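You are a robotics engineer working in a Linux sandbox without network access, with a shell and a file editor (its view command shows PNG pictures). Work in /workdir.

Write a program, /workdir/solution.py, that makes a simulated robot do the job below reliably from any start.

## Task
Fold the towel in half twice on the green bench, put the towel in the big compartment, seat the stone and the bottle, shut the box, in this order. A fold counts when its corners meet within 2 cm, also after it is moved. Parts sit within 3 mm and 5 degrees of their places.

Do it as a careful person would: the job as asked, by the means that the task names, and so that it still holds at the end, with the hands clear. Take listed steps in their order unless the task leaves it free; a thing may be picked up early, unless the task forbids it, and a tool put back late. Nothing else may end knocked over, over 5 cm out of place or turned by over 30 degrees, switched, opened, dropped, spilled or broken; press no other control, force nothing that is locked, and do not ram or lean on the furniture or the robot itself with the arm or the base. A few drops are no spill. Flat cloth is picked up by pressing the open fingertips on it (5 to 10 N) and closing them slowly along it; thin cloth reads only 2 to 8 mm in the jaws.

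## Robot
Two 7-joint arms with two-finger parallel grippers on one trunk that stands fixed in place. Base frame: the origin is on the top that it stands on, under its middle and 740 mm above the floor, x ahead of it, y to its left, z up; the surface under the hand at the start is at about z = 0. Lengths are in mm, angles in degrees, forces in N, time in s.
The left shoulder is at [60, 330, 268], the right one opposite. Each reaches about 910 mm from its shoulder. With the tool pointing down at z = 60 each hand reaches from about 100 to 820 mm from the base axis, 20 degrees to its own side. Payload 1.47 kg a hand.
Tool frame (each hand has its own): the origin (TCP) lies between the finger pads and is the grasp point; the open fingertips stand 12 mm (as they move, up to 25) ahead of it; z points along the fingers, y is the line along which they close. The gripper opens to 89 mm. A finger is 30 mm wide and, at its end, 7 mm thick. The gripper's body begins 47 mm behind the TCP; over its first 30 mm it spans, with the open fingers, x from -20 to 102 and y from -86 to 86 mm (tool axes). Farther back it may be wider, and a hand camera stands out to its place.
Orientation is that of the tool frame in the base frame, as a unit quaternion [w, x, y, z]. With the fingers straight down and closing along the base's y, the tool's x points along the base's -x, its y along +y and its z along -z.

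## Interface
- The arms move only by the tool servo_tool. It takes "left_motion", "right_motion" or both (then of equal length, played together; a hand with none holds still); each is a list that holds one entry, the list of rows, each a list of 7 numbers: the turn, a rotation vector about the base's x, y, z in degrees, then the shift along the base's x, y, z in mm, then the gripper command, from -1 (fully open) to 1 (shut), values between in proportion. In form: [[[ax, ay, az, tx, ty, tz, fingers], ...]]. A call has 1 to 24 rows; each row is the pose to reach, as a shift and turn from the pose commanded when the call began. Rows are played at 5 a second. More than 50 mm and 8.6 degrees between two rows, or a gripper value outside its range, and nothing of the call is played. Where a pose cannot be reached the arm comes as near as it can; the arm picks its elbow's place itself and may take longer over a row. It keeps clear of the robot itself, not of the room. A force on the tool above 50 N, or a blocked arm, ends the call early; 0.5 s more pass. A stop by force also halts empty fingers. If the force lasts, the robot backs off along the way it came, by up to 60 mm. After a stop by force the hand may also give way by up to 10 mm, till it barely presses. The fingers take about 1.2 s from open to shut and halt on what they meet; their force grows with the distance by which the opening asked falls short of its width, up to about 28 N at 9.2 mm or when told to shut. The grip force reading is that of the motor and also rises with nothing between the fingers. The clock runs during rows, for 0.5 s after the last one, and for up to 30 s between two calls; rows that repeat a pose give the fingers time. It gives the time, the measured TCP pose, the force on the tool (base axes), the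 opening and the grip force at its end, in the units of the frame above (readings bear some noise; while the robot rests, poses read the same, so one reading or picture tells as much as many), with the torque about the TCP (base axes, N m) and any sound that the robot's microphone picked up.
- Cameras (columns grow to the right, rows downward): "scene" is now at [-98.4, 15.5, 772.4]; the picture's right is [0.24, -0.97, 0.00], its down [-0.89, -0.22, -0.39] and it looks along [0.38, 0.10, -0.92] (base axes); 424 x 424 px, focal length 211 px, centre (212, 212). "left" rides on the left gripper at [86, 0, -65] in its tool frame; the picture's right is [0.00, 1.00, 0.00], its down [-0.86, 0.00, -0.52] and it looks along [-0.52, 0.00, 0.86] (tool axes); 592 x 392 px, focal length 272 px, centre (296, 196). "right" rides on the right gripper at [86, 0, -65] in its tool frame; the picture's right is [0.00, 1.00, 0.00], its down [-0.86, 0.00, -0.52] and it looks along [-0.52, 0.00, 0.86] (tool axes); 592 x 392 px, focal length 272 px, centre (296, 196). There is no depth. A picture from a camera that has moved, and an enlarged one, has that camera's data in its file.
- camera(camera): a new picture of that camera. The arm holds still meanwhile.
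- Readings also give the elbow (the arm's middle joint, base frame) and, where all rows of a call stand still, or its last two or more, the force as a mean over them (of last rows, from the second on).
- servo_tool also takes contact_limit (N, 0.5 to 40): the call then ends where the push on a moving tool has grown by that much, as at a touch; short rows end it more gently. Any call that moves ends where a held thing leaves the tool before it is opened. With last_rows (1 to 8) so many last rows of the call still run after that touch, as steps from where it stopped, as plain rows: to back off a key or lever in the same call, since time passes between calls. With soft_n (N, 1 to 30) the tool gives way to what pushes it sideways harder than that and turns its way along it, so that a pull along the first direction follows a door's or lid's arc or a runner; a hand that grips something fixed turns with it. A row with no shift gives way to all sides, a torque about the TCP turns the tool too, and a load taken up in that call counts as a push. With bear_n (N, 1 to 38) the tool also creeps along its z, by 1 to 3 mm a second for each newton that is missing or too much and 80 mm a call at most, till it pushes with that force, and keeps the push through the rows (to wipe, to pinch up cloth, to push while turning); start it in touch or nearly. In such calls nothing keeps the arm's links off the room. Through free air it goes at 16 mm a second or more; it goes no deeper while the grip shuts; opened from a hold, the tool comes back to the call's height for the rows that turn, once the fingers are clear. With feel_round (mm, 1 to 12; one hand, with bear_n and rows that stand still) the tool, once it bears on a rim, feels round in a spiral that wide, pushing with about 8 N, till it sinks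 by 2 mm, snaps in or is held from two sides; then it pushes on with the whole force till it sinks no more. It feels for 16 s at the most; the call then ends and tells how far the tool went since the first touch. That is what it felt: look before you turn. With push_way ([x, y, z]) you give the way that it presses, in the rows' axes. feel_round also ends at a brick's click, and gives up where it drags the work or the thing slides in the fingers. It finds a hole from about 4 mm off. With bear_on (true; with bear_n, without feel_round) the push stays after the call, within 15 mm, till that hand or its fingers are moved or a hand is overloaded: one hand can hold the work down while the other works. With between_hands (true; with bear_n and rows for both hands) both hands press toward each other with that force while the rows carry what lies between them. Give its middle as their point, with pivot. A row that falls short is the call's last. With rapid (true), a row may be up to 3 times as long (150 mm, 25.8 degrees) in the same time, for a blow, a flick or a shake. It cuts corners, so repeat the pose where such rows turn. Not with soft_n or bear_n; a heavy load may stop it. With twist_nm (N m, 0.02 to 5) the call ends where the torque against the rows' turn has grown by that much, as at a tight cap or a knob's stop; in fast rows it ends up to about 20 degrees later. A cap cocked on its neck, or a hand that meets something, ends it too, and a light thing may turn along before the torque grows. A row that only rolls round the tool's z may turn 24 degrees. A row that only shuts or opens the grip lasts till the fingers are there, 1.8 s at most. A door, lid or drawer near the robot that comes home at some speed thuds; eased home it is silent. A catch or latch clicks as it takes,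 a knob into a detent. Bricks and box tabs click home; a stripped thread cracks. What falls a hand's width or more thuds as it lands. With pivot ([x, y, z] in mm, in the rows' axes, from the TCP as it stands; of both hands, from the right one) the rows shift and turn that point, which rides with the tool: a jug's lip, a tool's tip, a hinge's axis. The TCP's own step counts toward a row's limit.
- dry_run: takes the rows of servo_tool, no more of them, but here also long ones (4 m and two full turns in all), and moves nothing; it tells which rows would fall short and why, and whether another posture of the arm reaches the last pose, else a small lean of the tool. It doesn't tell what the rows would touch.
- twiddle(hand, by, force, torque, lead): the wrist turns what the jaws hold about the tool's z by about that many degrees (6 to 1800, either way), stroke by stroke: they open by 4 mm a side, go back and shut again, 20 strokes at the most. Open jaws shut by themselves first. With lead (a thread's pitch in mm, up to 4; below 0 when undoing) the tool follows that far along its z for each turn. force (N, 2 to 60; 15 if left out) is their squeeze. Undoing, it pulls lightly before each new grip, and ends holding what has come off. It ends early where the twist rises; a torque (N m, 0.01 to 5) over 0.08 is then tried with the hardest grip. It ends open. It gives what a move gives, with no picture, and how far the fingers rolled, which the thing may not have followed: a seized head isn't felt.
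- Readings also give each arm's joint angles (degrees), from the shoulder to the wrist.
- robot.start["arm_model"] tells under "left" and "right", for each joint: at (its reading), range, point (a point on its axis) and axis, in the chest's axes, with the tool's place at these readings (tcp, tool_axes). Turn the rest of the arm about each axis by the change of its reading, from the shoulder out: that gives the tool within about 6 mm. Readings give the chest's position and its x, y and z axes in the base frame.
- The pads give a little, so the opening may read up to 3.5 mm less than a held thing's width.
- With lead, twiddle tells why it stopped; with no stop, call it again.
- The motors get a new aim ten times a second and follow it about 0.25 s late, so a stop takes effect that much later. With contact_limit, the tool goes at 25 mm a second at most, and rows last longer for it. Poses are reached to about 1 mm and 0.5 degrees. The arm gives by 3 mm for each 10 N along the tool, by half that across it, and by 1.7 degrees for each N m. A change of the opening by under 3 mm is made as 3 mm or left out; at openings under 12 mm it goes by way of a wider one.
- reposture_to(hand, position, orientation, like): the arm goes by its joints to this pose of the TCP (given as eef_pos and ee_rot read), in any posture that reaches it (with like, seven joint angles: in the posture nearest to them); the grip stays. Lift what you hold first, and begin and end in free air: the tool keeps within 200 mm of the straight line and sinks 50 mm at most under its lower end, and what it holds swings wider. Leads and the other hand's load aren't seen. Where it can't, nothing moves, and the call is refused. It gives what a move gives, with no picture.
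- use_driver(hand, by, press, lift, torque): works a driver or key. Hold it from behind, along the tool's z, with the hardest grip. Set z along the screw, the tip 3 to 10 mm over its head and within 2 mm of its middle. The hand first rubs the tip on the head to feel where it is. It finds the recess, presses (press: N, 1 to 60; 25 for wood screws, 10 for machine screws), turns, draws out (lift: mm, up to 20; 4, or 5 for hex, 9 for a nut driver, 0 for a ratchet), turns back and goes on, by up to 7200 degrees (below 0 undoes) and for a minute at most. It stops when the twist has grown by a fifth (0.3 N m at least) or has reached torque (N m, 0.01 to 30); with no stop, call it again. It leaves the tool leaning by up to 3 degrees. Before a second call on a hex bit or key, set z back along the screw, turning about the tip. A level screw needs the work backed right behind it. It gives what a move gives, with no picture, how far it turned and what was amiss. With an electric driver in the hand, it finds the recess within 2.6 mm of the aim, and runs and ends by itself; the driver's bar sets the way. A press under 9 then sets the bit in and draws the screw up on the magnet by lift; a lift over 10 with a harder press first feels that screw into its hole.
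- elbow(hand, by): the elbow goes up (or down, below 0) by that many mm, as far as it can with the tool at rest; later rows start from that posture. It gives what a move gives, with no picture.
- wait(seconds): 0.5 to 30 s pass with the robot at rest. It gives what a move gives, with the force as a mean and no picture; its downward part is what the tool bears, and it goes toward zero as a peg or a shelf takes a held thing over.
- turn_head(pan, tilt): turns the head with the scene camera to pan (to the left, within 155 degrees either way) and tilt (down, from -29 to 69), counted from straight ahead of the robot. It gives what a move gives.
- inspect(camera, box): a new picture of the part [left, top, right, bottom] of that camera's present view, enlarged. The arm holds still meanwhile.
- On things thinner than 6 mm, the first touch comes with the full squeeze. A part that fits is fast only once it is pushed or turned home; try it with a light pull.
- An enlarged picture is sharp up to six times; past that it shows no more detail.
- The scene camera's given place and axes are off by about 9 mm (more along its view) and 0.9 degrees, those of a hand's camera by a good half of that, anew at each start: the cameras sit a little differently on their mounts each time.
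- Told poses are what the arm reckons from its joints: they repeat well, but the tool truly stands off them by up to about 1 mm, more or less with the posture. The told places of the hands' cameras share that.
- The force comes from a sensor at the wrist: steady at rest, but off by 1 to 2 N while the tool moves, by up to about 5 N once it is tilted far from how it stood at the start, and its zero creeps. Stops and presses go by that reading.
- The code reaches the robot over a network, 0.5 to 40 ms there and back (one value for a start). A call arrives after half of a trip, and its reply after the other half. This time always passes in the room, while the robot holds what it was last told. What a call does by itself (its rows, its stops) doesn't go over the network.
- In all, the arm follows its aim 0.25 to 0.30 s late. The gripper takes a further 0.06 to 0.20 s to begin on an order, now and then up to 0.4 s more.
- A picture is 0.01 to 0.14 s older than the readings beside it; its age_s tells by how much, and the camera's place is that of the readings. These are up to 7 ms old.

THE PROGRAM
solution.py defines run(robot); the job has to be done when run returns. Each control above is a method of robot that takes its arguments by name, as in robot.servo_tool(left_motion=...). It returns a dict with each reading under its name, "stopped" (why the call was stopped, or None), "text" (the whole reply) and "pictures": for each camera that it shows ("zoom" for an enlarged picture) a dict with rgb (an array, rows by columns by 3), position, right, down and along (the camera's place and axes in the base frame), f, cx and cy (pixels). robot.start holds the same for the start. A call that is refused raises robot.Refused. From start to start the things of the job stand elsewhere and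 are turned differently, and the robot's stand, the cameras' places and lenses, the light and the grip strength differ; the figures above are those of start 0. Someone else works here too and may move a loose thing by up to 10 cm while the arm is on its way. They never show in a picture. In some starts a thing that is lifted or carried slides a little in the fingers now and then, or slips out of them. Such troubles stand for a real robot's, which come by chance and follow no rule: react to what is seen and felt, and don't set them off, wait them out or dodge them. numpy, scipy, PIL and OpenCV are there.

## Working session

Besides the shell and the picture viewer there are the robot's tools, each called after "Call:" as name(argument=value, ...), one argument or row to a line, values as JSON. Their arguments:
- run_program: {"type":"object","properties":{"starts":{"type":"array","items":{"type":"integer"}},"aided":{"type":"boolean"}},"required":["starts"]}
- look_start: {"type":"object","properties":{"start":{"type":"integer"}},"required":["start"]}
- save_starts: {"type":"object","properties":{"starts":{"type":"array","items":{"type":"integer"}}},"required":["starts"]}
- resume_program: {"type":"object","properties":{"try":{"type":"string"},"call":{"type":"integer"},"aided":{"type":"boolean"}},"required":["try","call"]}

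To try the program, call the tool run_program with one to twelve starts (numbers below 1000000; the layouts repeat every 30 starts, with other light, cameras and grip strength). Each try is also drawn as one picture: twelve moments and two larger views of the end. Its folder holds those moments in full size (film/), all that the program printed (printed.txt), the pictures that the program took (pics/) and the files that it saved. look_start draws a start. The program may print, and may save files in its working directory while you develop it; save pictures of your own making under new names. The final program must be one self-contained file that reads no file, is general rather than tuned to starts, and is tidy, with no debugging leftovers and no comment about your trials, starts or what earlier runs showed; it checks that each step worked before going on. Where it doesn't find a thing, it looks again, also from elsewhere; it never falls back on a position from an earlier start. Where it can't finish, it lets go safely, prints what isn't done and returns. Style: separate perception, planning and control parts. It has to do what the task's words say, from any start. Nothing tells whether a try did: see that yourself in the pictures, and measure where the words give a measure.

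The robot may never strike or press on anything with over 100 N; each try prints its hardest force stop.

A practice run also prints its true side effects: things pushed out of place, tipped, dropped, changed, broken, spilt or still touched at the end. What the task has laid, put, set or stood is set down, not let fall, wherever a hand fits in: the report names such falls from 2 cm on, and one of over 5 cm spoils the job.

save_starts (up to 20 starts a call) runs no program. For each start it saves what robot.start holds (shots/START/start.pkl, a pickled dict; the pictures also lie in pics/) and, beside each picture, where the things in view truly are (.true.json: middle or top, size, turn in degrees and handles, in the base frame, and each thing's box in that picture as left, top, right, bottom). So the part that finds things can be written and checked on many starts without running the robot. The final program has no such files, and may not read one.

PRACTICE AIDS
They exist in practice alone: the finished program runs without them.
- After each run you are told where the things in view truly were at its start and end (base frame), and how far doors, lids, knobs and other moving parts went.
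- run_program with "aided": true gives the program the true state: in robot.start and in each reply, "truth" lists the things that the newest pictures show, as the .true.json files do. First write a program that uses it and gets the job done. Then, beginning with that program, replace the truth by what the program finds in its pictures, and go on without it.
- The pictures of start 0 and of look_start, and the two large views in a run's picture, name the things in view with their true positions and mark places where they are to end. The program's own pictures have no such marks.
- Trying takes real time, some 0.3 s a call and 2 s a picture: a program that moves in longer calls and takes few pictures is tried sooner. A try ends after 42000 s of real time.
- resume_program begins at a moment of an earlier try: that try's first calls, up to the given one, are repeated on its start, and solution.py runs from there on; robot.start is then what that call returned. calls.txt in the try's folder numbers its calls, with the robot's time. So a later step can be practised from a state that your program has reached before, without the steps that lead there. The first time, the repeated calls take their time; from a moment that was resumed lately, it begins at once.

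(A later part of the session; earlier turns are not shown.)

```bash
cd /workdir; grep -E "TOWEL|COURSE|TROUBLE|SCOOP|SLIDE|FEEL" runs/205_start193/log.txt | cut -c1-260 | sed -n '/halved/,$p' | head -70
```

```text
[182 307s] TOWEL halved top 7 [[4,-150,1],[-17,147,1],[-15,147,3],[2,-153,3]] 4 301
[198 326s] TOWEL seen halve top 7 [[4,-150,1],[-17,147,1],[-15,147,3],[2,-153,3]] 4 301
[198 326s] COURSE shift (Jaw(hand='left', side=-1, lean=0.0),) 14.72 [[382.0, 286.0, -131.0]] [ 374.7  431.2 -133.9]
[200 330s] SCOOP flip -1 Jaw(hand='left', side=1, lean=0.0) [[396.6 490.9 -88.7   8.   46. ]] [[402.2 244.9 -88.7  12.  -40. ]] [ 0.  -1.8  0.2] 2.73
[209 348s] SLIDE 7.5 [375.2 429.9  23.5] [ 0.7 -2.3  6.7] 58.1
[215 357s] TOWEL pushed top 8 [[10,-3,-12],[305,-1,1],[305,-2,3],[6,-1,-11]] 5 299
[221 369s] TOWEL bitten 2.3 top 25 [[7,-4,14],[305,-1,1],[305,-2,3],[7,-2,23]] 9 299
[225 375s] TOWEL carried [-1.1 -5.4  0. ] top 91 [[57,3,88],[0,0,1],[0,1,3],[43,7,81]] 17 104
[227 377s] TOWEL landed top 29 [[15,4,27],[0,0,1],[0,2,3],[6,4,22]] 10 30
[235 388s] TOWEL loosed top 16 [[7,3,7],[0,0,1],[0,1,3],[2,1,4]] 2 10
[238 394s] FEEL 0.0 0.97
[239 395s] TOWEL tips top 16 [[6,2,7],[-1,-1,1],[-1,0,3],[1,0,4]] 2 10
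[242 400s] FEEL 0.97 4.3
[244 402s] TOWEL felt top 16 [[6,1,7],[-2,-1,1],[-1,0,3],[1,0,4]] 2 10
[259 419s] TOWEL seen flip top 16 [[-7,-2,7],[1,0,1],[0,-1,3],[-2,-1,4]] 2 10
[259 419s] COURSE shift (Jaw(hand='right', side=-1, lean=0.0),) 17.45 [[375.0, 286.0, -223.0]] [ 375.2  285.8 -133.9]
[271 445s] SLIDE 7.5 [376.1 286.8  24. ] [0.  0.2 7.5] 58.9
[286 464s] TOWEL seen flip top 16 [[-6,-4,7],[2,-2,1],[1,-4,3],[-1,-3,4]] 3 10
[286 464s] COURSE shift (Jaw(hand='right', side=1, lean=24.0),) 19.34 [[376.0, 283.0, 0.0]] [328.  378.8   1.1]
[297 485s] SLIDE 7.5 [329.6 370.2  26.9] [ 0.5 -2.1  7. ] 58.9
[312 503s] TOWEL seen flip top 16 [[-5,-6,7],[3,-5,1],[2,-6,3],[0,-4,4]] 2 10
[312 503s] COURSE shift (Jaw(hand='right', side=1, lean=24.0),) 52.37 [[328.0, 377.0, 2.0]] [184.5 136.6  91.1]
[324 531s] SLIDE 7.5 [193.2 136.4  27.8] [1.  1.7 8.2] 58.9
[338 545s] TOWEL seen flip top 16 [[-9,-6,7],[-1,-4,1],[-1,-6,3],[-4,-4,4]] 4 10
[338 545s] COURSE shift (Jaw(hand='right', side=-1, lean=0.0),) 45.1 [[182.0, 132.0, 45.0]] [ 373.7 -132.4   46.1]
[348 570s] SLIDE 7.5 [ 373.4 -132.5   24.1] [-2.2  2.   8. ] 58.5
[363 584s] TOWEL seen flip top 15 [[-10,-5,7],[-2,-4,1],[-2,-5,3],[-5,-4,4]] 3 10
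[363 584s] COURSE shift (Jaw(hand='left', side=1, lean=24.0),) 40.9 [[385.0, -131.0, 92.0]] [ -11.  -133.8   91.1]
[367 594s] SCOOP stow -1 Jaw(hand='right', side=1, lean=24.0) [[ -74.2 -104.     1.1    8.    46. ]] [[ 291.  -439.  -204.6   16.     0. ]] [-1.6 -0.   0. ] 3.96
[377 612s] SLIDE 7.5 [  -4.8 -134.1   23.3] [ 1.2 -1.3  6.4] 60.8
[388 629s] TOWEL pushed top 15 [[9,-5,-17],[20,4,-27],[12,3,-22],[11,0,-21]] 7 17
[394 640s] TOWEL bitten 2.7 top 18 [[16,-5,10],[9,4,-9],[7,-2,-1],[9,-4,5]] 9 22
[396 646s] TROUBLE the hem of the towel was not scooped up whole
[406 662s] TROUBLE no clear way for the left arm
[406 662s] TROUBLE no clear way for the left arm
[422 686s] TROUBLE the outline of the towel is not that of the fold
[422 686s] TOWEL seen flip top 15 [[-6,-12,-3],[3,-17,-14],[0,-11,-7],[0,-12,-5]] 6 15
[422 686s] COURSE shift (Jaw(hand='left', side=1, lean=24.0),) 17.13 [[-1.0, -133.0, 90.0]] [ 166.5 -108.9  100.1]
[431 719s] SLIDE 7.5 [ 174.1 -108.3   28.1] [-2.5 -1.   6.5] 58.5
[445 732s] TOWEL seen flip top 15 [[-8,-8,6],[2,-5,1],[-2,-6,3],[-1,-7,4]] 5 11
[445 732s] COURSE shift (Jaw(hand='left', side=1, lean=24.0),) 43.38 [[155.0, -109.0, 100.0]] [ -11.  -133.8   91.1]
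[447 735s] SCOOP stow -1 Jaw(hand='right', side=1, lean=24.0) [[ -74.6 -104.     1.1    8.    46. ]] [[ 291.  -439.  -204.6   16.     0. ]] [-2. -0.  0.] 4.35
[456 748s] SLIDE 7.5 [  -2.5 -134.9   26.9] [1.2 0.7 8.4] 59.3
[468 766s] TOWEL pushed top 15 [[9,-9,-13],[16,-1,-24],[8,-3,-18],[8,-3,-15]] 6 15
[474 777s] TOWEL bitten 3.9 top 26 [[12,-9,26],[9,-7,-2],[10,-2,21],[9,-3,24]] 7 28
[478 788s] TOWEL carried top 216 [[-11,33,216],[-33,31,185],[-12,44,208],[-13,42,213]] 10 38
[480 792s] TOWEL landed top 39 [[25,-11,38],[21,-66,7],[18,-1,31],[21,-3,37]] 9 70
[492 808s] TOWEL inside top 28 [[294,-481,15],[308,-425,8],[290,-488,7],[290,-489,10]] 10 67
[583 942s] TOWEL end top 28 [[296,-479,15],[309,-424,8],[292,-487,7],[291,-487,10]] 11 66
```

```bash
cd /workdir; for s in 180 181 182 185 186 188 190 195 197; do echo == $s; grep -E "TOWEL|SCOOP|SLIDE" runs/205_start$s/log.txt | sed -n '/SCOOP stow/,/landed/p' | cut -c1-170 | sed 's/Jaw(hand=//; s/TOWEL //'; done
```

```text
== 180
[309 480s] SCOOP stow -1 'left', side=1, lean=0.0) [[372.2 715.9 -89.9   8.   46. ]] [[ 239.5 -120.9  -36.9   16.     0. ]] [0.  3.2 0.3] 4.94
[318 491s] SLIDE 7.5 [342.3 653.9  24.1] [ 0.4 -3.2  7.6] 58.5
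[324 500s] pushed top 15 [[7,-8,-9],[10,1,-17],[9,0,-11],[7,-5,-12]] 5 12
[330 510s] bitten 4.4 top 34 [[16,-11,34],[10,0,19],[12,0,25],[10,-5,29]] 7 20
[334 522s] carried top 220 [[11,32,219],[-3,41,214],[4,41,216],[5,36,220]] 7 18
[336 527s] landed top 42 [[39,-11,41],[21,-3,36],[33,-3,38],[33,-7,42]] 7 20
== 181
[430 722s] SCOOP stow 1 'right', side=-1, lean=0.0) [[ -70.8 -165.3   -0.8    8.    46. ]] [[ 110.9 -609.5 -397.8   16.   -15. ]] [ 0.2 -0.  -0.4] 4.67
[440 740s] SLIDE 7.5 [  -2.5 -134.7   27.1] [2.4 0.5 9.1] 59.2
[450 757s] pushed top 22 [[4,9,-10],[4,6,-13],[9,2,-9],[9,1,-10]] 4 9
[456 768s] bitten 4.4 top 30 [[8,10,30],[6,7,28],[14,0,22],[11,2,16]] 7 16
[461 785s] carried top 223 [[7,-41,222],[0,-41,222],[3,-43,213],[-8,-36,211]] 10 19
[463 789s] landed top 45 [[43,4,40],[36,3,41],[33,0,34],[25,8,34]] 8 19
== 182
[319 494s] SCOOP stow 1 'right', side=1, lean=0.0) [[ 472.7 -558.5  179.     8.    46. ]] [[341.1 150.7 434.4  16.    0. ]] [ 1.5 -0.  -0. ] 3.11
[328 507s] SLIDE 7.5 [ 411.3 -589.3   24.4] [-1.4 -0.4  8.3] 58.7
[334 516s] pushed top 20 [[7,8,-15],[3,10,-4],[7,1,-6],[7,12,-13]] 10 13
[340 526s] bitten 4.8 top 31 [[4,11,18],[8,11,31],[11,3,27],[9,12,25]] 9 14
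[344 539s] carried top 223 [[-14,-38,215],[-7,-28,223],[-6,-42,217],[-9,-33,219]] 8 16
[346 543s] landed top 53 [[21,6,41],[32,15,46],[33,1,40],[29,10,43]] 9 16
== 185
[311 522s] SCOOP stow 1 'right', side=1, lean=24.0) [[ 542.9 -294.2 -173.9    8.    46. ]] [[258.9 330.9  -2.   16.  -15. ]] [ 2.4  0.3 -0.3] 6.03
[320 534s] SLIDE 7.5 [ 484.8 -331.    25. ] [-1.4  0.3  7.3] 58.5
[326 542s] pushed top 14 [[6,9,-10],[9,0,-14],[7,3,-13],[7,4,-11]] 3 10
[332 553s] bitten 4.5 top 29 [[8,10,29],[10,2,21],[10,3,26],[9,5,28]] 5 12
[336 563s] carried top 222 [[1,-31,222],[-2,-45,216],[1,-42,220],[2,-40,221]] 6 16
[338 567s] landed top 41 [[37,12,41],[29,0,38],[36,2,39],[37,3,41]] 7 15
== 186
[331 528s] SCOOP stow -1 'right', side=1, lean=0.0) [[ 564.7 -313.9 -174.5    8.    35. ]] [[ 235.4  112.6 -161.9   16.     0. ]] [-7.6 -0.8 -0.2] 2.73
[340 539s] SLIDE 7.5 [ 501.3 -289.    24.6] [-2.7 -1.1  8. ] 58.8
[346 547s] pushed top 24 [[17,-1,2],[1,-20,-1],[7,-3,-6],[8,-6,0]] 10 25
[352 558s] bitten 4.4 top 37 [[18,-3,22],[9,-23,37],[9,-5,23],[13,-7,25]] 7 27
[355 568s] carried top 227 [[0,41,210],[1,22,227],[-3,40,217],[-1,37,216]] 7 26
[357 572s] landed top 49 [[33,-4,33],[29,-24,49],[22,-6,39],[27,-7,38]] 9 26
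== 188
[349 534s] SCOOP stow -1 'right', side=-1, lean=0.0) [[ 552.9 -459.  -175.2    8.    35. ]] [[206.4 128.8 -83.4  16.    0. ]] [2.1 0.2 0.1] 2.45
[358 545s] SLIDE 7.5 [ 489.7 -433.7   24.4] [-2.2 -0.6  7.5] 58.3
[364 552s] pushed top 14 [[11,-8,-17],[6,-1,-10],[7,1,-11],[8,-5,-15]] 4 11
[370 563s] bitten 13.7 top 35 [[11,-14,5],[8,-6,35],[7,-3,31],[5,-10,25]] 9 31
[373 572s] carried top 228 [[-3,29,200],[5,38,228],[1,39,227],[-3,30,227]] 9 30
[375 577s] landed top 48 [[24,-15,20],[39,-9,48],[27,-5,48],[24,-14,48]] 12 32
== 190
[276 425s] SCOOP stow 1 'right', side=1, lean=0.0) [[ 497.1 -530.7  176.8    8.    46. ]] [[178.5 143.3 340.4  16.    0. ]] [ 4.8 -0.3  0.1] 3.79
[285 436s] SLIDE 7.5 [ 434.2 -558.8   24.2] [-3.6 -0.9  7.9] 58.8
[291 445s] pushed top 28 [[14,9,5],[8,9,-10],[6,8,-10],[5,2,-1]] 11 17
[297 455s] bitten 4.4 top 28 [[16,11,23],[7,12,16],[5,10,23],[5,5,24]] 8 12
[301 466s] carried top 224 [[3,-30,212],[-9,-34,216],[-4,-36,222],[0,-38,224]] 8 14
[303 470s] landed top 45 [[32,15,33],[20,10,37],[23,9,43],[27,7,45]] 7 16
[535 828s] SCOOP stow 1 'right', side=1, lean=0.0) [[ 496.9 -540.7  177.     8.    46. ]] [[178.8 143.  340.2  16.    0. ]] [ 5.2 -0.3  0.2] 4.08
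[544 839s] SLIDE 7.5 [ 433.4 -569.3   24.6] [-3.3 -0.1  7.1] 58.8
[550 848s] pushed top 21 [[7,8,-6],[5,9,0],[12,2,-2],[10,12,-3]] 6 10
[556 858s] bitten 4.4 top 30 [[10,8,20],[9,11,30],[13,5,23],[12,12,22]] 6 11
[560 869s] carried top 221 [[-3,-38,214],[2,-30,221],[2,-40,213],[-1,-32,214]] 6 13
[562 873s] landed top 45 [[27,7,37],[32,16,44],[34,6,36],[29,13,36]] 7 13
== 195
[343 551s] SCOOP stow 1 'right', side=-1, lean=0.0) [[ 544.4 -482.3 -174.1    8.    35. ]] [[ 228.7  102.9 -322.4   16.     0. ]] [ 2.4  0.3 -0.1] 4.03
[352 563s] SLIDE 7.5 [ 486.8 -520.1   24.6] [-3.3 -0.9  8.7] 58.8
[358 570s] pushed top 16 [[12,7,2],[6,11,-15],[9,7,-12],[5,4,-8]] 6 18
[364 580s] bitten 14.4 top 34 [[22,8,33],[5,15,16],[11,8,31],[11,4,33]] 11 25
[368 592s] carried top 223 [[2,-40,219],[-4,-28,218],[-4,-42,220],[-1,-44,223]] 6 17
[370 596s] landed top 44 [[33,5,39],[24,17,38],[24,2,40],[25,1,44]] 10 17
== 197
[621 1048s] SCOOP stow 1 'left', side=1, lean=0.0) [[405.1 682.9 -93.    8.   46. ]] [[ 256.6 -179.3 -262.7   16.     0. ]] [0.  0.4 0.3] 3.8
[630 1064s] SLIDE 7.5 [433.5 619.8  25.1] [ 0.1 -2.   7.8] 58.8
[636 1073s] pushed top 27 [[4,14,-7],[7,3,-5],[5,5,-7],[8,5,-13]] 7 11
[642 1084s] bitten 4.3 top 27 [[12,12,27],[13,1,23],[12,3,22],[14,1,18]] 5 14
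[646 1094s] carried top 218 [[3,-35,217],[-1,-44,214],[-3,-40,215],[-4,-40,209]] 6 11
[648 1099s] landed top 51 [[31,8,40],[26,0,37],[25,4,38],[23,4,32]] 6 12
```

```bash
cd /workdir; ls runs/205_start193 | grep "^f[0-9]" | tr '\n' ' '; cat dev/ff.py
```

```text
f01_offer.png f02_around.png f03_hang.png f04_ran.png f05_two.png f06_lay.png f07_lay.png f08_down.png f09_down.png f10_off.png f11_off.png f12_pushed.png f13_raised.png f14_bitten.png f15_carried.png f16_landed.png f17_loosed.png f18_pushed.png f19_raised.png f20_bitten.png f21_pushed.png f22_raised.png f23_bitten.png f24_carried.png f25_landed.png import sys,glob,cv2,numpy as np,os
ims=[cv2.imread(glob.glob(f'/workdir/runs/{sys.argv[1]}/f{int(n):02d}_*.png')[0]) for n in sys.argv[2:]]; k=int(os.environ.get('N',6)); ims+=[0*ims[0]]*(-len(ims)%k)
cv2.imwrite('/workdir/dev/m.png',np.vstack([np.hstack(ims[i:i+k]) for i in range(0,len(ims),k)]))
```

```bash
cd /workdir; N=4 python3 dev/ff.py 205_start193 18 19 20 21 22 23 24 25
```

```text
(no output)
```

View /workdir/dev/m.png

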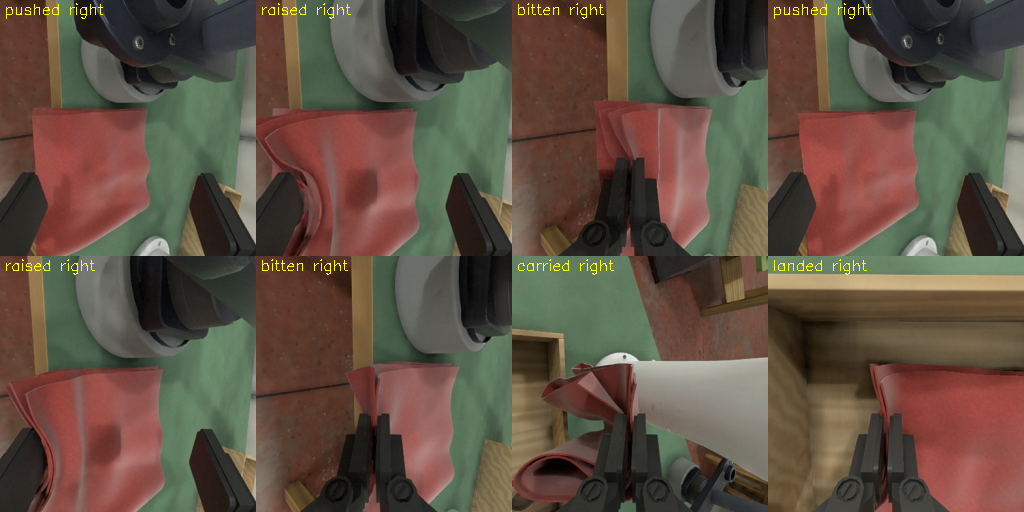

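```bash
cd /workdir; python3 - <<'E'
import glob,re
W={'flip':[], 'stow':[]}
for f in sorted(glob.glob('runs/*/log.txt')):
    n=int(f[5:8])
    if n<185: continue
    kind=None
    for l in open(f):
        m=re.search(r'SCOOP (flip|stow)',l)
        if m: kind=m[1]
        m=re.search(r'TOWEL pushed top \d+ (\S+)',l)
        if m: z=min(c[2] for c in eval(m[1]))
        m=re.search(r'TOWEL bitten ([\d.]+)',l)
        if m and kind: W[kind].append((float(m[1]),z))
for k in W: print(k, sorted(W[k]))
E
ls runs/205_start186/s1[56]* runs/205_start185/s2[01]* runs/205_start193/s1[56]*; grep -h HALVE runs/205_start186/log.txt runs/205_start185/log.txt runs/205_start193/log.txt | cut -c1-200
```

```text
flip [(2.3, -14), (2.3, -12), (2.5, -9), (2.7, -13), (2.7, -8), (2.8, -7), (2.9, -25), (2.9, -22), (2.9, -22), (2.9, -21), (2.9, -15), (2.9, -15), (2.9, -15), (2.9, -14), (2.9, -14), (2.9, -12), (2.9, -12), (2.9, -12), (2.9, -12), (2.9, -10), (2.9, -8), (2.9, -7), (2.9, -5), (2.9, -5), (3.2, -22), (3.2, -21), (3.5, -20), (3.5, -12), (4.0, -21), (4.0, 2), (5.1, -18), (12.0, -13), (12.3, -13), (12.5, -13), (12.8, -21)]
stow [(2.1, 1), (2.7, -27), (3.9, -24), (4.3, -19), (4.3, -14), (4.3, -13), (4.3, -13), (4.3, -13), (4.3, -8), (4.4, -17), (4.4, -16), (4.4, -13), (4.4, -12), (4.4, -10), (4.4, -6), (4.4, -6), (4.4, -6), (4.5, -14), (4.5, -14), (4.7, -8), (4.7, 1), (4.8, -15), (4.8, -6), (6.7, -20), (13.7, -17), (14.4, -15)]
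runs/205_start185/s205.pkl
runs/205_start186/s163.pkl
runs/205_start193/s154.pkl
[163 284s] HALVE (Jaw(hand='right', side=-1, lean=50.0), Jaw(hand='left', side=1, lean=10.0)) [ 440. -220.  180.] 25.13
[490 807s] HALVE (Jaw(hand='right', side=-1, lean=50.0), Jaw(hand='left', side=1, lean=10.0)) [ 462. -330.  180.] 10.18
[815 1335s] HALVE (Jaw(hand='right', side=-1, lean=50.0), Jaw(hand='left', side=1, lean=10.0)) [ 462. -330.  180.] 10.18
[205 380s] HALVE (Jaw(hand='right', side=-1, lean=50.0), Jaw(hand='left', side=1, lean=10.0)) [ 418. -264.  195.] 20.87
[154 276s] HALVE (Jaw(hand='right', side=-1, lean=10.0), Jaw(hand='left', side=1, lean=50.0)) [440. 220. 180.] 23.02
```

```bash
cd /workdir; for s in 180 181 182 185 186 188 190 193 195 197; do echo == $s; grep -E "TOWEL (down|halved)" runs/205_start$s/log.txt | cut -c1-170 | sed 's/TOWEL //'; done; cat dev/tail.py
```

```text
== 180
[202 330s] down top 26 [[2,-151,1],[-9,150,1],[14,153,26],[12,-144,26]] 34 306
[207 336s] halved top 8 [[6,-152,1],[-32,148,1],[-30,148,3],[5,-153,7]] 6 303
== 181
[270 479s] down top 34 [[2,151,6],[18,147,25],[18,-154,33],[-1,-148,8]] 32 306
[275 483s] halved top 22 [[5,151,4],[4,151,8],[-17,-148,8],[-18,-148,7]] 4 299
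== 182
[195 305s] down top 30 [[-4,-148,1],[-4,153,1],[10,143,30],[16,-150,27]] 34 305
[200 310s] halved top 9 [[-27,-147,1],[0,154,1],[4,158,7],[-26,-142,3]] 8 306
== 185
[228 406s] down top 26 [[4,151,1],[-3,-152,2],[16,-154,26],[13,144,25]] 31 306
[233 412s] halved top 6 [[8,151,1],[-32,-150,1],[-32,-148,3],[5,152,3]] 4 304
== 186
[187 310s] down top 27 [[21,-152,17],[-5,-149,1],[-3,154,1],[12,143,27]] 32 307
[192 320s] halved top 20 [[-12,-151,4],[-27,-149,1],[1,154,1],[8,149,17]] 18 305
[530 858s] down top 25 [[5,161,6],[13,148,25],[17,-151,24],[3,-123,1]] 39 313
[535 864s] halved top 19 [[7,162,1],[4,154,12],[-6,-145,10],[-8,-122,1]] 25 307
[852 1384s] down top 31 [[13,134,26],[-5,127,18],[-21,-156,11],[21,-158,30]] 46 292
[857 1388s] halved top 25 [[4,144,14],[-12,129,19],[-27,-156,10],[-8,-150,3]] 22 302
== 188
[220 356s] down top 26 [[2,151,1],[-5,-147,1],[16,-152,25],[13,144,25]] 32 304
[225 362s] halved top 8 [[5,152,1],[-26,-147,1],[-24,-147,3],[5,154,3]] 3 302
== 190
[172 278s] down top 34 [[-12,150,1],[0,-151,1],[16,-154,32],[12,143,28]] 37 307
[177 282s] halved top 16 [[-12,150,1],[0,-152,1],[-3,-153,3],[-22,147,1]] 10 303
[450 711s] down top 30 [[-8,-149,6],[-3,154,1],[13,148,25],[15,-148,28]] 32 304
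[455 716s] halved top 12 [[-34,-146,5],[2,155,1],[10,158,9],[-31,-141,6]] 12 307
== 193
[177 302s] down top 29 [[3,-150,1],[-7,149,1],[14,153,28],[13,-145,27]] 34 304
[182 307s] halved top 7 [[4,-150,1],[-17,147,1],[-15,147,3],[2,-153,3]] 4 301
== 195
[189 302s] down top 27 [[-15,149,1],[-2,-149,2],[18,-155,22],[12,143,27]] 37 306
[194 308s] halved top 15 [[-10,153,1],[-26,-149,2],[-22,-152,2],[-18,150,1]] 9 305
== 197
[466 815s] down top 32 [[1,147,3],[18,149,24],[23,-152,28],[4,-140,10]] 29 301
[471 821s] halved top 31 [[1,147,1],[8,153,14],[-2,-145,13],[0,-145,10]] 16 298
import sys, time, pickle, traceback, functools
np.set_printoptions(precision=1, suppress=True, linewidth=220)
_S = dict(t0=time.time(), truth={}, n=0, place=None, calls=0)
def note(*a):
    p = _S['place']
    with open('log.txt', 'a') as f: print(f"[{_S['calls']} {p.arms.reply['time'] if p else 0:.0f}s]", *[round(float(x), 2) if isinstance(x, (float, np.floating)) else x for x in a], file=f)
class Spy:
    def __init__(s, r): s.r = r; s.start = r.start; s.Refused = r.Refused
    def __getattr__(s, k):
        def call(**kw):
            _S['calls'] += 1
            out = getattr(s.r, k)(**kw)
            for t in out.get('truth') or []: _S['truth'][t['name']] = t
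            if out['stopped'] and 'as much as' not in out['stopped']: note('STOP', k, out['stopped'].split(';')[0], *[p.arms.joints(h).round() if 0 else np.array(out[h + '_joint angles']) * JOINT_SIGNS[h] for h in HANDS if 'left the tool' not in out['stopped']])
            for l in out['text'].split('\n'):
                if 'sound' in l or 'thud' in l or 'heard' in l or 'reach' in l: note('TEXT', l.replace('approached as far as the arm can: ', ''), *[np.array(out[h + '_joint angles']) * JOINT_SIGNS[h] for h in HANDS if 'reach' in l])
            if k in ('camera', 'inspect'):
                p = _S['place']; pic = list(out['pictures'].values())[0]; m = p.eyes.mounts[kw['camera']]
                pickle.dump(dict(pic=pic, cam=kw['camera'], mount=np.median(m, 0) if m else np.zeros(6), truth=out.get('truth'), tool={h: (p.arms.pose(h).point, p.arms.pose(h).axes, p.arms.width(h)) for h in HANDS}), open(f"v{_S['calls']:03d}.pkl", 'wb'))
                pk = _S.get('packer')
                if pk and pk.name and out.get('truth'):
                    t = [t for t in out['truth'] if t['name'] == NAMES[pk.name]]
                    if t:
                        t = t[0]; c = pk.held.pose.outward([0, 0, t['size'][2] / 2])
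                        note('INHAND', pk.name, (np.array(t['centre']) - c) @ p.arms.pose(pk.hand).axes, 'yaw', 0 if pk.name == 'bottle' else wrap(t['yaw'] - pk.held.yaw, 180), 'tilt', t['tilt'], 'w', p.arms.width(pk.hand))
            return out
        return call
NAMES = {'box': 'cleaning kit box', 'lid': 'kit box lid', 'stone': 'oilstone', 'bottle': 'dropper bottle'}
def brief(x):
    if isinstance(x, Thing): return f"{x.name}@{x.pose.point} {x.yaw:.1f}{'' if x.upright else ' lying'}"
    if isinstance(x, Carry): return f"carry {x.hand} to {x.goal.point} worth {x.worth:.0f}"
    if isinstance(x, (tuple, list)): return '(' + ','.join(brief(y) for y in x) + ')'
    if isinstance(x, (float, np.floating)): return f'{x:.2f}'
    if isinstance(x, (str, int, bool, np.bool_, np.ndarray)) or x is None: return str(x)
    return '.'
def trace(owner, name):
    f = owner[name] if isinstance(owner, dict) else getattr(owner, name)
    @functools.wraps(f)
    def g(*a, **k):
        t = time.process_time(); out = f(*a, **k); note(name, *[x for x in a if isinstance(x, str)], '->', brief(out), f'cpu {time.process_time()-t:.1f}'); return out
    owner.__setitem__(name, g) if isinstance(owner, dict) else setattr(owner, name, g)
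def _init(s, *a):
    Exception.__init__(s, *a); note('TROUBLE', *a); _S.setdefault('troubles', []).append(str(a[0])[:60])
Trouble.__init__ = _init
```

```bash
cd /workdir; python3 - <<'E'
import sys; sys.path.insert(0,'dev')
from ed import *
sub('j_folder.py', """        self._play([self.state] * 4, [5.0, 10.0, 14.0, 14.0])
        self._glide([np.c_[placed(self.state, -22.0), self.state[:, 3:] + (2.0, 0.0)]], 6.0)
        self._glide([self._at_height(70.0)], 15.0)
""", """        self._release(HALVE)
""")
sub('j_folder.py', """        (opening, back, away), parts = stroke.release, np.r_[np.linspace(0, 1, 9)[1:], 1.0]
        step = np.c_[placed(self.state, -back) - self.state[:, :3], opening / 2 * np.abs(np.sin(np.radians(self.state[:, 4]))), [0.0]]
""", """        (opening, back, away), parts = stroke.release, np.r_[np.linspace(0, 1, 4 if stroke is HALVE else 9)[1:], 1.0]
        step = np.c_[placed(self.state, -back) - self.state[:, :3], np.abs(np.sin(np.radians(self.state[:, 4:]))) * (opening / 2, 0.0)]
""")
sub('j_folder.py', """        self._glide([np.c_[placed(self.state, back - away)""", """        tw("opened", _S.get("station"))
        self._glide([np.c_[placed(self.state, back - away)""")
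sub('j_folder.py', """        peek2("down", self); tw("down", station)""", """        peek2("down", self); tw("down", station); _S["station"] = station""")
sub('g_strokes.py', """(45.0, 45.0), (15.0, 8.0)""", """(45.0, 45.0), (15.0, LASTH)""")
sub('g_strokes.py', """SIGHTING = 4 """, """LASTH = 11.0
SIGHTING = 4 """)
sub('g_strokes.py', """"stow": ((40, 20), (26, 34), (7, 36), (8.5, 24), (8, 15), (0, 0))}""", """"stow": ((40, 20), (26, 34), (14, 44), (-1, 46), (6, 36), (8.5, 24), (8, 15), (0, 0))}""")
sub('g_strokes.py', '''def plucking_holds(''', '''def scooping_way(stroke, shut):
    """The states of the open jaw as it scoops, without those in which its front fingertip would press on the towel."""
    states = [scooping_state(shut, FULL_OPENING, *key) for key in SCOOP_WAYS[stroke.kind]]
    return [state for state in states if state[0, 3] + FULL_OPENING / 2 * direction(state[0, 4])[1] > (10 if stroke.kind == "flip" else 20)]


def plucking_holds(''')
sub('j_folder.py', """[scooping_state(shut, FULL_OPENING, *key) for key in SCOOP_WAYS[course.stroke.kind]]""", """scooping_way(course.stroke, shut)""")
sub('j_folder.py', '"stow": 3.4}', '"stow": 4.0}')
E
cat > dev/r2.py <<'E'
LASTH = [11.0, 14.0, 8.0][turn_no(3) - 2]
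_rel = Folder._release
def _rel2(f, s):
    print([(j.hand, j.lean, st[4], f.arms.force(j.hand).round(1).tolist()) for j, st in zip(f.stance, f.state)]); _rel(f, s)
Folder._release = _rel2
_tw = tw
def tw(tag, frame=None):
    if tag == 'opened': _S['place'].eyes.look('left')
    return _tw(tag, frame)
def run(robot):
    place, d = restore(robot, pick(robot, ['205_start186/s163.pkl', '205_start185/s205.pkl', '205_start193/s154.pkl']))
    f = Folder(place, Packer(place)); m = _S['meeting'] = Meeting(**d['meeting'])
    f._halve(f.planner.halving(m, f.loose), m.runner, d['grips'])
    print(LASTH, *[l[l.index('TOWEL') + 6:] for l in open('log.txt') if 'TOWEL' in l])
E
grep -n "FULL_OPENING =" src/*.py; grep -n "FULL_OPENING,.*=" src/a_head.py src/e_arm.py; sh dev/b.sh dev/cloth.py dev/r2.py; python3 dev/chk.py
```

```text
src/a_head.py:24:FULL_OPENING = 89.0
```

Call:
resume_program(
  try="205_start186",
  call=163,
  aided=true,
)

```text
start 186: the program ran to its end; ended at 334 s after 31 calls; force stops 0; side effects: none; picture: runs/206_start186/film.png
truly, at the start (base frame, mm): towel middle [362.0, -228.0, 15.0], its own corners [[379.0, -208.0, 1.0], [401.0, -161.0, 12.0], [402.0, -211.0, 26.0], [313.0, -344.0, 1.0]], 28% lying open; green bench top [199.0, -209.0, 0.0], turned 96.0 degrees; big compartment top [193.0, 124.0, 6.0], turned -162.0 degrees; cleaning kit box middle [203.0, 95.0, 31.0], turned -162.0 degrees; oilstone middle [477.0, -340.0, 13.0], turned -31.0 degrees; dropper bottle middle [473.0, -469.0, 23.0], turned -20.0 degrees; kit box lid middle [307.0, -517.0, 20.0], turned 172.0 degrees
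truly, at the end (base frame, mm): towel middle [398.0, -351.0, 3.0], its own corners [[476.0, -204.0, 3.0], [483.0, -204.0, 1.0], [465.0, -507.0, 1.0], [461.0, -504.0, 16.0]], 51% lying open; green bench top [199.0, -209.0, 0.0], turned 96.0 degrees; big compartment top [193.0, 124.0, 6.0], turned -162.0 degrees; cleaning kit box middle [203.0, 95.0, 31.0], turned -162.0 degrees; oilstone middle [-8.0, -653.0, 13.0], turned 101.0 degrees; kit box lid middle [283.0, -615.0, 20.0], turned -84.0 degrees
[('right', 50.0, np.float64(20.0), [0.5, -1.5, -1.2]), ('left', 10.0, np.float64(20.0), [-0.5, -0.6, -0.1])]
11.0 resting top 136 [[160,-153,123],[-23,-126,1],[3,176,1],[160,143,136]] 222 384
 resting top 114 [[107,-153,104],[3,-152,1],[-3,152,1],[102,143,114]] 155 340
 down top 30 [[22,-152,24],[1,-152,1],[-2,152,1],[12,143,30]] 33 306
 opened top 26 [[19,-149,26],[1,-152,1],[-1,152,1],[13,144,25]] 31 304
 halved top 17 [[8,-151,3],[1,-152,1],[-1,152,1],[3,149,16]] 16 304
```

Call:
resume_program(
  try="205_start186",
  call=163,
  aided=true,
)

```text
start 186: the program ran to its end; ended at 332 s after 31 calls; force stops 0; side effects: none; picture: runs/207_start186/film.png
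truly, at the start (base frame, mm): towel middle [362.0, -228.0, 15.0], its own corners [[379.0, -208.0, 1.0], [401.0, -161.0, 12.0], [402.0, -211.0, 26.0], [313.0, -344.0, 1.0]], 28% lying open; green bench top [199.0, -209.0, 0.0], turned 96.0 degrees; big compartment top [193.0, 124.0, 6.0], turned -162.0 degrees; cleaning kit box middle [203.0, 95.0, 31.0], turned -162.0 degrees; oilstone middle [477.0, -340.0, 13.0], turned -31.0 degrees; dropper bottle middle [473.0, -469.0, 23.0], turned -20.0 degrees; kit box lid middle [307.0, -517.0, 20.0], turned 172.0 degrees
truly, at the end (base frame, mm): towel middle [398.0, -351.0, 3.0], its own corners [[475.0, -204.0, 3.0], [481.0, -203.0, 1.0], [465.0, -507.0, 1.0], [461.0, -504.0, 16.0]], 51% lying open; green bench top [199.0, -209.0, 0.0], turned 96.0 degrees; big compartment top [193.0, 124.0, 6.0], turned -162.0 degrees; cleaning kit box middle [203.0, 95.0, 31.0], turned -162.0 degrees; oilstone middle [-8.0, -653.0, 13.0], turned 101.0 degrees; kit box lid middle [283.0, -615.0, 20.0], turned -84.0 degrees
[('right', 50.0, np.float64(20.0), [0.3, -1.3, -1.5]), ('left', 10.0, np.float64(20.0), [-0.4, -0.5, -0.1])]
14.0 resting top 136 [[160,-153,124],[-22,-127,1],[4,176,1],[160,142,136]] 221 384
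 resting top 115 [[107,-153,104],[2,-152,1],[-2,152,1],[103,143,115]] 155 340
 down top 33 [[22,-153,27],[1,-152,1],[-1,152,1],[13,142,33]] 36 307
 opened top 29 [[20,-146,29],[1,-153,1],[-1,152,1],[14,142,26]] 34 304
 halved top 18 [[7,-151,3],[1,-153,1],[-1,152,1],[3,149,16]] 16 304
```

```bash
cd /workdir; python3 - <<'E'
import sys; sys.path.insert(0,'dev')
from ed import *
sub('g_strokes.py', """(15.0, LASTH)""", """(12.0, 12.0)""")
sub('g_strokes.py', """LASTH = 11.0
""", "")
sub('j_folder.py', """        tw("opened", _S.get("station"))
""", "")
sub('j_folder.py', """; _S["station"] = station""", "")
E
sh dev/b.sh dev/cloth.py dev/e75.py; python3 dev/chk.py; cp -r src src_v13
```

```text
(no output)
```

Call:
run_program(
  starts=[216,221,223,226,228,229,213,214,217,219],
  aided=true,
)

```text
start 216: the program ran to its end; ended at 2379 s after 1492 calls; force stops 0; side effects: none; picture: runs/208_start216/film.png
truly, at the start (base frame, mm): towel middle [362.0, -228.0, 15.0], its own corners [[379.0, -208.0, 1.0], [401.0, -161.0, 12.0], [402.0, -211.0, 26.0], [313.0, -344.0, 1.0]], 28% lying open; green bench top [199.0, -209.0, 0.0], turned 96.0 degrees; big compartment top [193.0, 124.0, 6.0], turned -162.0 degrees; cleaning kit box middle [203.0, 95.0, 31.0], turned -162.0 degrees; oilstone middle [477.0, -340.0, 13.0], turned -31.0 degrees; dropper bottle middle [473.0, -469.0, 23.0], turned -20.0 degrees; kit box lid middle [307.0, -517.0, 20.0], turned 172.0 degrees
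truly, at the end (base frame, mm): towel middle [219.0, 156.0, 11.0], its own corners [[292.0, 85.0, 10.0], [293.0, 90.0, 13.0], [292.0, 88.0, 7.0], [293.0, 88.0, 9.0]], 26% lying open; green bench top [199.0, -209.0, 0.0], turned 96.0 degrees; big compartment top [226.0, 152.0, 6.0], turned 177.0 degrees; cleaning kit box middle [224.0, 121.0, 31.0], turned 177.0 degrees; oilstone middle [377.0, -109.0, 24.0], turned -8.0 degrees; dropper bottle middle [138.0, -707.0, 23.0], turned 161.0 degrees; kit box lid middle [336.0, -131.0, 20.0], turned -83.0 degrees
Not done: seat the stone; seat the bottle; shut the box (the stone is not in the fingers).
halve|14|shift|rL35/0|flip|10~4.06|shift|r35/0|stow|6~4.42|!out of reach|in6|!stopped (right hand): held|!no hand gets at stone|!stopped in row 5 (right ha|!stopped in row 5 (left han|!no hand gets at stone|!stopped in row 6 (right ha|!fingers met something besi|!stone is not in fingers|!fingers met something besi|!stone is not in fingers|!no hand gets at stone|!stone is not in fingers|6|41|min

start 221: the program ran to its end; ended at 2047 s after 1255 calls; force stops 0; side effects: none; picture: runs/208_start221/film.png
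truly, at the start (base frame, mm): towel middle [198.0, -188.0, 17.0], its own corners [[172.0, -194.0, 1.0], [156.0, -264.0, 21.0], [151.0, -234.0, 22.0], [273.0, -93.0, 1.0]], 25% lying open; green bench top [269.0, -220.0, 0.0], turned -92.0 degrees; cleaning kit box middle [259.0, -557.0, 31.0], turned 26.0 degrees; oilstone middle [17.0, -143.0, 13.0], turned -98.0 degrees; dropper bottle middle [27.0, 167.0, 23.0], turned 43.0 degrees; kit box lid middle [225.0, 62.0, 20.0], turned 89.0 degrees
truly, at the end (base frame, mm): towel middle [266.0, -585.0, 13.0], its own corners [[183.0, -536.0, 7.0], [176.0, -537.0, 9.0], [175.0, -536.0, 11.0], [184.0, -552.0, 16.0]], 25% lying open; green bench top [269.0, -220.0, 0.0], turned -92.0 degrees; big compartment top [258.0, -589.0, 6.0], turned 32.0 degrees; cleaning kit box middle [242.0, -563.0, 31.0], turned 32.0 degrees; oilstone middle [429.0, -2.0, 13.0], turned -45.0 degrees; dropper bottle middle [27.0, 167.0, 23.0], turned 43.0 degrees; kit box lid middle [443.0, -414.0, 20.0], turned 28.0 degrees
Not done: seat the stone; seat the bottle; shut the box (no hand gets at the stone).
!stopped (right hand): held|halve|15|shift|l46/-40|flip|15~3.29|spread|halve|13|l46/-40|flip|18~4.00|shift|r46/-15|stow|19~7.06|in19|!stopped (left hand): held |!stopped in row 5 (left han*3|!stopped (left hand): held *2|!stopped in row 5 (left han|!no hand gets at stone*3|!stopped in row 5 (left han|!no hand gets at stone|19|46|min

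start 223: the program ran to its end; ended at 884 s after 578 calls; force stops 0; side effects: none; picture: runs/208_start223/film.png
truly, at the start (base frame, mm): towel middle [204.0, -130.0, 17.0], its own corners [[186.0, -134.0, 1.0], [167.0, -165.0, 19.0], [150.0, -185.0, 16.0], [255.0, -27.0, 1.0]], 26% lying open; green bench top [280.0, -114.0, 0.0], turned -89.0 degrees; cleaning kit box middle [282.0, -375.0, 31.0], turned -25.0 degrees; oilstone middle [319.0, 101.0, 13.0], turned -16.0 degrees; dropper bottle middle [62.0, 117.0, 23.0], turned 156.0 degrees; kit box lid middle [274.0, 273.0, 20.0], turned -79.0 degrees
truly, at the end (base frame, mm): towel middle [250.0, -404.0, 30.0], its own corners [[334.0, -474.0, 18.0], [182.0, -312.0, 31.0], [323.0, -490.0, 9.0], [331.0, -485.0, 18.0]], 23% lying open; green bench top [280.0, -114.0, 0.0], turned -89.0 degrees; big compartment top [278.0, -412.0, 6.0], turned -22.0 degrees; cleaning kit box middle [290.0, -383.0, 31.0], turned -22.0 degrees; oilstone middle [175.0, -618.0, 13.0], turned 173.0 degrees; dropper bottle middle [62.0, 117.0, 23.0], turned 156.0 degrees; kit box lid middle [508.0, -556.0, 20.0], turned 175.0 degrees
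Not done: fold the towel and put it in the box; seat the stone; seat the bottle; shut the box (the hands do not get at the towel).
!stopped (right hand): held|halve|10|l46/-40|flip|13~3.84|shift*4|r35/15|stow|OUT229|!hands do not get at T|!T is not in view|!hands do not get at T|!T is not in view|!hands do not get at T|!T is not in view|!hands do not get at T|!T is not in view|!hands do not get at T|!T is not in view|!hands do not get at T|!T is not in view|!hands do not get at T|!T is not in view|!hands do not get at T|229|22|min

start 226: the program ran to its end; ended at 745 s after 474 calls; force stops 0; side effects: none; picture: runs/208_start226/film.png
truly, at the start (base frame, mm): towel middle [292.0, -169.0, 16.0], its own corners [[313.0, -167.0, 1.0], [352.0, -137.0, 18.0], [347.0, -132.0, 24.0], [219.0, -271.0, 1.0]], 28% lying open; green bench top [201.0, -202.0, 0.0], turned 94.0 degrees; big compartment top [217.0, 79.0, 6.0], turned -149.0 degrees; cleaning kit box middle [233.0, 52.0, 31.0], turned -149.0 degrees; oilstone middle [459.0, -191.0, 13.0], turned -173.0 degrees; dropper bottle middle [413.0, -310.0, 23.0], turned 96.0 degrees; kit box lid middle [342.0, -531.0, 20.0], turned -152.0 degrees
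truly, at the end (base frame, mm): towel middle [221.0, 85.0, 10.0], its own corners [[190.0, -9.0, 9.0], [190.0, -15.0, 7.0], [184.0, -6.0, 13.0], [186.0, -10.0, 10.0]], 26% lying open; green bench top [201.0, -202.0, 0.0], turned 94.0 degrees; big compartment top [217.0, 79.0, 6.0], turned -149.0 degrees; cleaning kit box middle [233.0, 52.0, 31.0], turned -149.0 degrees; oilstone middle [246.0, -42.0, 21.0], turned 31.0 degrees; dropper bottle middle [322.0, 1.0, 31.0], turned -10.0 degrees; kit box lid middle [232.0, 52.0, 76.0], turned 31.0 degrees
!stone is not in fingers|!hem of T stands across fin|halve|4|rL46/0|flip|8~4.30|rL35/0|stow|12~4.19|in12|stone|bottle|lid|12|19|min

start 228: the program ran to its end; ended at 1965 s after 1222 calls; force stops 0; side effects: none; picture: runs/208_start228/film.png
truly, at the start (base frame, mm): towel middle [288.0, -200.0, 16.0], its own corners [[313.0, -198.0, 1.0], [343.0, -189.0, 24.0], [335.0, -154.0, 21.0], [227.0, -262.0, 1.0]], 25% lying open; green bench top [186.0, -147.0, 0.0], turned 95.0 degrees; big compartment top [186.0, 105.0, 6.0], turned -83.0 degrees; cleaning kit box middle [217.0, 109.0, 31.0], turned -83.0 degrees; oilstone middle [432.0, -174.0, 13.0], turned -177.0 degrees; dropper bottle middle [425.0, -412.0, 23.0], turned -4.0 degrees; kit box lid middle [289.0, -551.0, 20.0], turned -171.0 degrees
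truly, at the end (base frame, mm): towel middle [265.0, -173.0, 14.0], its own corners [[279.0, -201.0, 1.0], [168.0, -74.0, 1.0], [336.0, -91.0, 1.0], [374.0, -237.0, 13.0]], 47% lying open; green bench top [186.0, -147.0, 0.0], turned 95.0 degrees; big compartment top [186.0, 105.0, 6.0], turned -83.0 degrees; cleaning kit box middle [217.0, 109.0, 31.0], turned -83.0 degrees; oilstone middle [396.0, 367.0, 13.0], turned 100.0 degrees; dropper bottle middle [288.0, 361.0, 23.0], turned -98.0 degrees; kit box lid middle [55.0, -637.0, 20.0], turned -84.0 degrees
spread*3|!stopped (right hand): held|halve|11|shift|r35/0|flip|20~1.98|spread*4|shift*3|spread|!second corner of T was not*3|spread*5|halve|26|!stopped in row 3 (right ha|r35/-40|flip|31~2.49|spread*3|263|60|min

start 229: the program ran to its end; ended at 1891 s after 1113 calls; force stops 0; side effects: none; picture: runs/208_start229/film.png
truly, at the start (base frame, mm): towel middle [291.0, -171.0, 14.0], its own corners [[272.0, -173.0, 1.0], [237.0, -217.0, 13.0], [243.0, -240.0, 10.0], [372.0, -79.0, 1.0]], 30% lying open; green bench top [314.0, -164.0, 0.0], turned -87.0 degrees; cleaning kit box middle [255.0, -574.0, 31.0], turned -89.0 degrees; oilstone middle [37.0, 219.0, 13.0], turned 171.0 degrees; dropper bottle middle [377.0, -21.0, 23.0], turned -50.0 degrees; kit box lid middle [258.0, 199.0, 20.0], turned 176.0 degrees
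truly, at the end (base frame, mm): towel middle [224.0, -571.0, 11.0], its own corners [[279.0, -498.0, 13.0], [294.0, -490.0, 7.0], [285.0, -495.0, 9.0], [288.0, -498.0, 11.0]], 26% lying open; green bench top [314.0, -164.0, 0.0], turned -87.0 degrees; big compartment top [224.0, -575.0, 6.0], turned -89.0 degrees; cleaning kit box middle [255.0, -574.0, 31.0], turned -89.0 degrees; oilstone middle [37.0, 219.0, 13.0], turned 171.0 degrees; dropper bottle middle [65.0, -713.0, 23.0], turned -6.0 degrees; kit box lid middle [345.0, -77.0, 20.0], turned -133.0 degrees
Not done: seat the stone; seat the bottle; shut the box (stopped (left hand): the held thing left the tool; the commanded pose is now the measured one).
halve|10|l46/-40|flip|15~4.10|shift*2|r46/-15|stow|18~4.29|in18|!lid is not in fingers|!stopped (left hand): held |!stopped in row 2 (left han|!lid is not in fingers|!no hand gets at stone*2|!stopped in row 5 (left han|!stopped (left hand): held |!stopped in row 5 (left han|!no hand gets at stone|!stopped (left hand): held *2|18|36|min

start 213: the program ran to its end; ended at 715 s after 483 calls; force stops 0; side effects: none; picture: runs/208_start213/film.png
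truly, at the start (base frame, mm): towel middle [317.0, -187.0, 16.0], its own corners [[339.0, -185.0, 1.0], [356.0, -121.0, 7.0], [337.0, -122.0, 7.0], [261.0, -284.0, 1.0]], 29% lying open; green bench top [196.0, -212.0, 0.0], turned 95.0 degrees; big compartment top [252.0, 51.0, 6.0], turned -15.0 degrees; cleaning kit box middle [260.0, 81.0, 31.0], turned -15.0 degrees; oilstone middle [355.0, -324.0, 13.0], turned -89.0 degrees; dropper bottle middle [453.0, -502.0, 23.0], turned -139.0 degrees; kit box lid middle [170.0, -620.0, 20.0], turned -135.0 degrees
truly, at the end (base frame, mm): towel middle [258.0, 44.0, 10.0], its own corners [[199.0, 121.0, 7.0], [200.0, 126.0, 12.0], [201.0, 131.0, 10.0], [198.0, 126.0, 9.0]], 26% lying open; green bench top [196.0, -212.0, 0.0], turned 95.0 degrees; big compartment top [252.0, 51.0, 6.0], turned -15.0 degrees; cleaning kit box middle [260.0, 81.0, 31.0], turned -15.0 degrees; kit box lid middle [261.0, 82.0, 76.0], turned 165.0 degrees
shift|!bottle is not in fingers|halve|5|shift|rL35/0|flip|10~4.00|shift|r35/0|stow|11~3.90|in11|stone|bottle|lid|11|19|min

start 214: the program ran to its end; ended at 1427 s after 873 calls; force stops 0; side effects: none; picture: runs/208_start214/film.png
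truly, at the start (base frame, mm): towel middle [258.0, -100.0, 17.0], its own corners [[274.0, -101.0, 1.0], [311.0, -44.0, 6.0], [302.0, -35.0, 6.0], [199.0, -192.0, 1.0]], 26% lying open; green bench top [172.0, -148.0, 0.0], turned 93.0 degrees; big compartment top [274.0, 177.0, 6.0], turned -132.0 degrees; cleaning kit box middle [297.0, 156.0, 31.0], turned -132.0 degrees; oilstone middle [435.0, -209.0, 13.0], turned 27.0 degrees; dropper bottle middle [230.0, -328.0, 23.0], turned -27.0 degrees; kit box lid middle [255.0, -597.0, 20.0], turned 80.0 degrees
truly, at the end (base frame, mm): towel middle [276.0, 189.0, 14.0], its own corners [[265.0, 96.0, 15.0], [264.0, 90.0, 7.0], [266.0, 90.0, 8.0], [267.0, 92.0, 10.0]], 24% lying open; green bench top [172.0, -148.0, 0.0], turned 93.0 degrees; big compartment top [269.0, 182.0, 6.0], turned -132.0 degrees; cleaning kit box middle [292.0, 161.0, 31.0], turned -132.0 degrees; kit box lid middle [290.0, 161.0, 76.0], turned -132.0 degrees
!stopped in row 5 (left han|!stopped in row 5 (right ha|halve|12|r35/-40|flip|13~4.25|r35/0|stow|9~4.76|in9|stone|bottle|!lid is not seen in its pla*7|!stopped in row 5 (left han|lid|10|30|min

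start 217: the program ran to its end; ended at 717 s after 462 calls; force stops 0; side effects: none; picture: runs/208_start217/film.png
truly, at the start (base frame, mm): towel middle [245.0, 151.0, 14.0], its own corners [[224.0, 144.0, 1.0], [199.0, 108.0, 24.0], [198.0, 90.0, 19.0], [312.0, 257.0, 1.0]], 29% lying open; green bench top [304.0, 104.0, 0.0], turned -94.0 degrees; big compartment top [284.0, -271.0, 6.0], turned -39.0 degrees; cleaning kit box middle [303.0, -247.0, 31.0], turned -39.0 degrees; oilstone middle [70.0, 151.0, 13.0], turned 37.0 degrees; dropper bottle middle [163.0, 443.0, 23.0], turned 67.0 degrees; kit box lid middle [407.0, 464.0, 20.0], turned -141.0 degrees
truly, at the end (base frame, mm): towel middle [276.0, -260.0, 10.0], its own corners [[374.0, -268.0, 11.0], [380.0, -260.0, 7.0], [379.0, -264.0, 8.0], [377.0, -267.0, 9.0]], 26% lying open; green bench top [304.0, 104.0, 0.0], turned -94.0 degrees; big compartment top [283.0, -265.0, 6.0], turned -38.0 degrees; cleaning kit box middle [302.0, -241.0, 31.0], turned -38.0 degrees; dropper bottle middle [318.0, -139.0, 31.0], turned 11.0 degrees; kit box lid middle [302.0, -240.0, 76.0], turned -38.0 degrees; yellow plug middle [144.0, -849.0, 7.0], turned -4.0 degrees; red plug middle [64.0, -849.0, 7.0], turned -4.0 degrees
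halve|5|l46/-40|flip|11~3.90|shift|lL46/0|stow|11~4.39|in11|stone|bottle|lid|11|20|min

start 219: the program ran to its end; ended at 1755 s after 1093 calls; force stops 1, the hardest at 65 N; side effects: none; picture: runs/208_start219/film.png
truly, at the start (base frame, mm): towel middle [295.0, -204.0, 19.0], its own corners [[319.0, -198.0, 1.0], [331.0, -134.0, 28.0], [317.0, -149.0, 35.0], [276.0, -322.0, 1.0]], 28% lying open; green bench top [158.0, -168.0, 0.0], turned 96.0 degrees; big compartment top [235.0, 107.0, 6.0], turned -118.0 degrees; cleaning kit box middle [263.0, 93.0, 31.0], turned -118.0 degrees; oilstone middle [426.0, -408.0, 13.0], turned 169.0 degrees; dropper bottle middle [289.0, -273.0, 23.0], turned 132.0 degrees; kit box lid middle [243.0, -575.0, 20.0], turned 97.0 degrees
truly, at the end (base frame, mm): towel middle [243.0, 114.0, 15.0], its own corners [[236.0, 33.0, 7.0], [259.0, 21.0, 9.0], [269.0, 17.0, 10.0], [264.0, 19.0, 15.0]], 22% lying open; green bench top [158.0, -168.0, 0.0], turned 96.0 degrees; big compartment top [243.0, 114.0, 6.0], turned -118.0 degrees; cleaning kit box middle [270.0, 100.0, 31.0], turned -118.0 degrees; oilstone middle [332.0, 26.0, 21.0], turned -118.0 degrees; dropper bottle middle [374.0, 102.0, 31.0], turned 154.0 degrees; kit box lid middle [270.0, 99.0, 76.0], turned -118.0 degrees
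spread|halve|6|r35/-20|flip|8~3.91|r35/0|stow|8~4.29|OUT8|spread|halve|7|!bottle is not in fingers|r35/-20|flip|10~4.25|r35/0|stow|!stopped in row 8 (right ha|spread|halve|9|r35/-20|flip|9~3.69|r35/0|stow|36~4.18|in36|stone|bottle|lid|37|52|min
```

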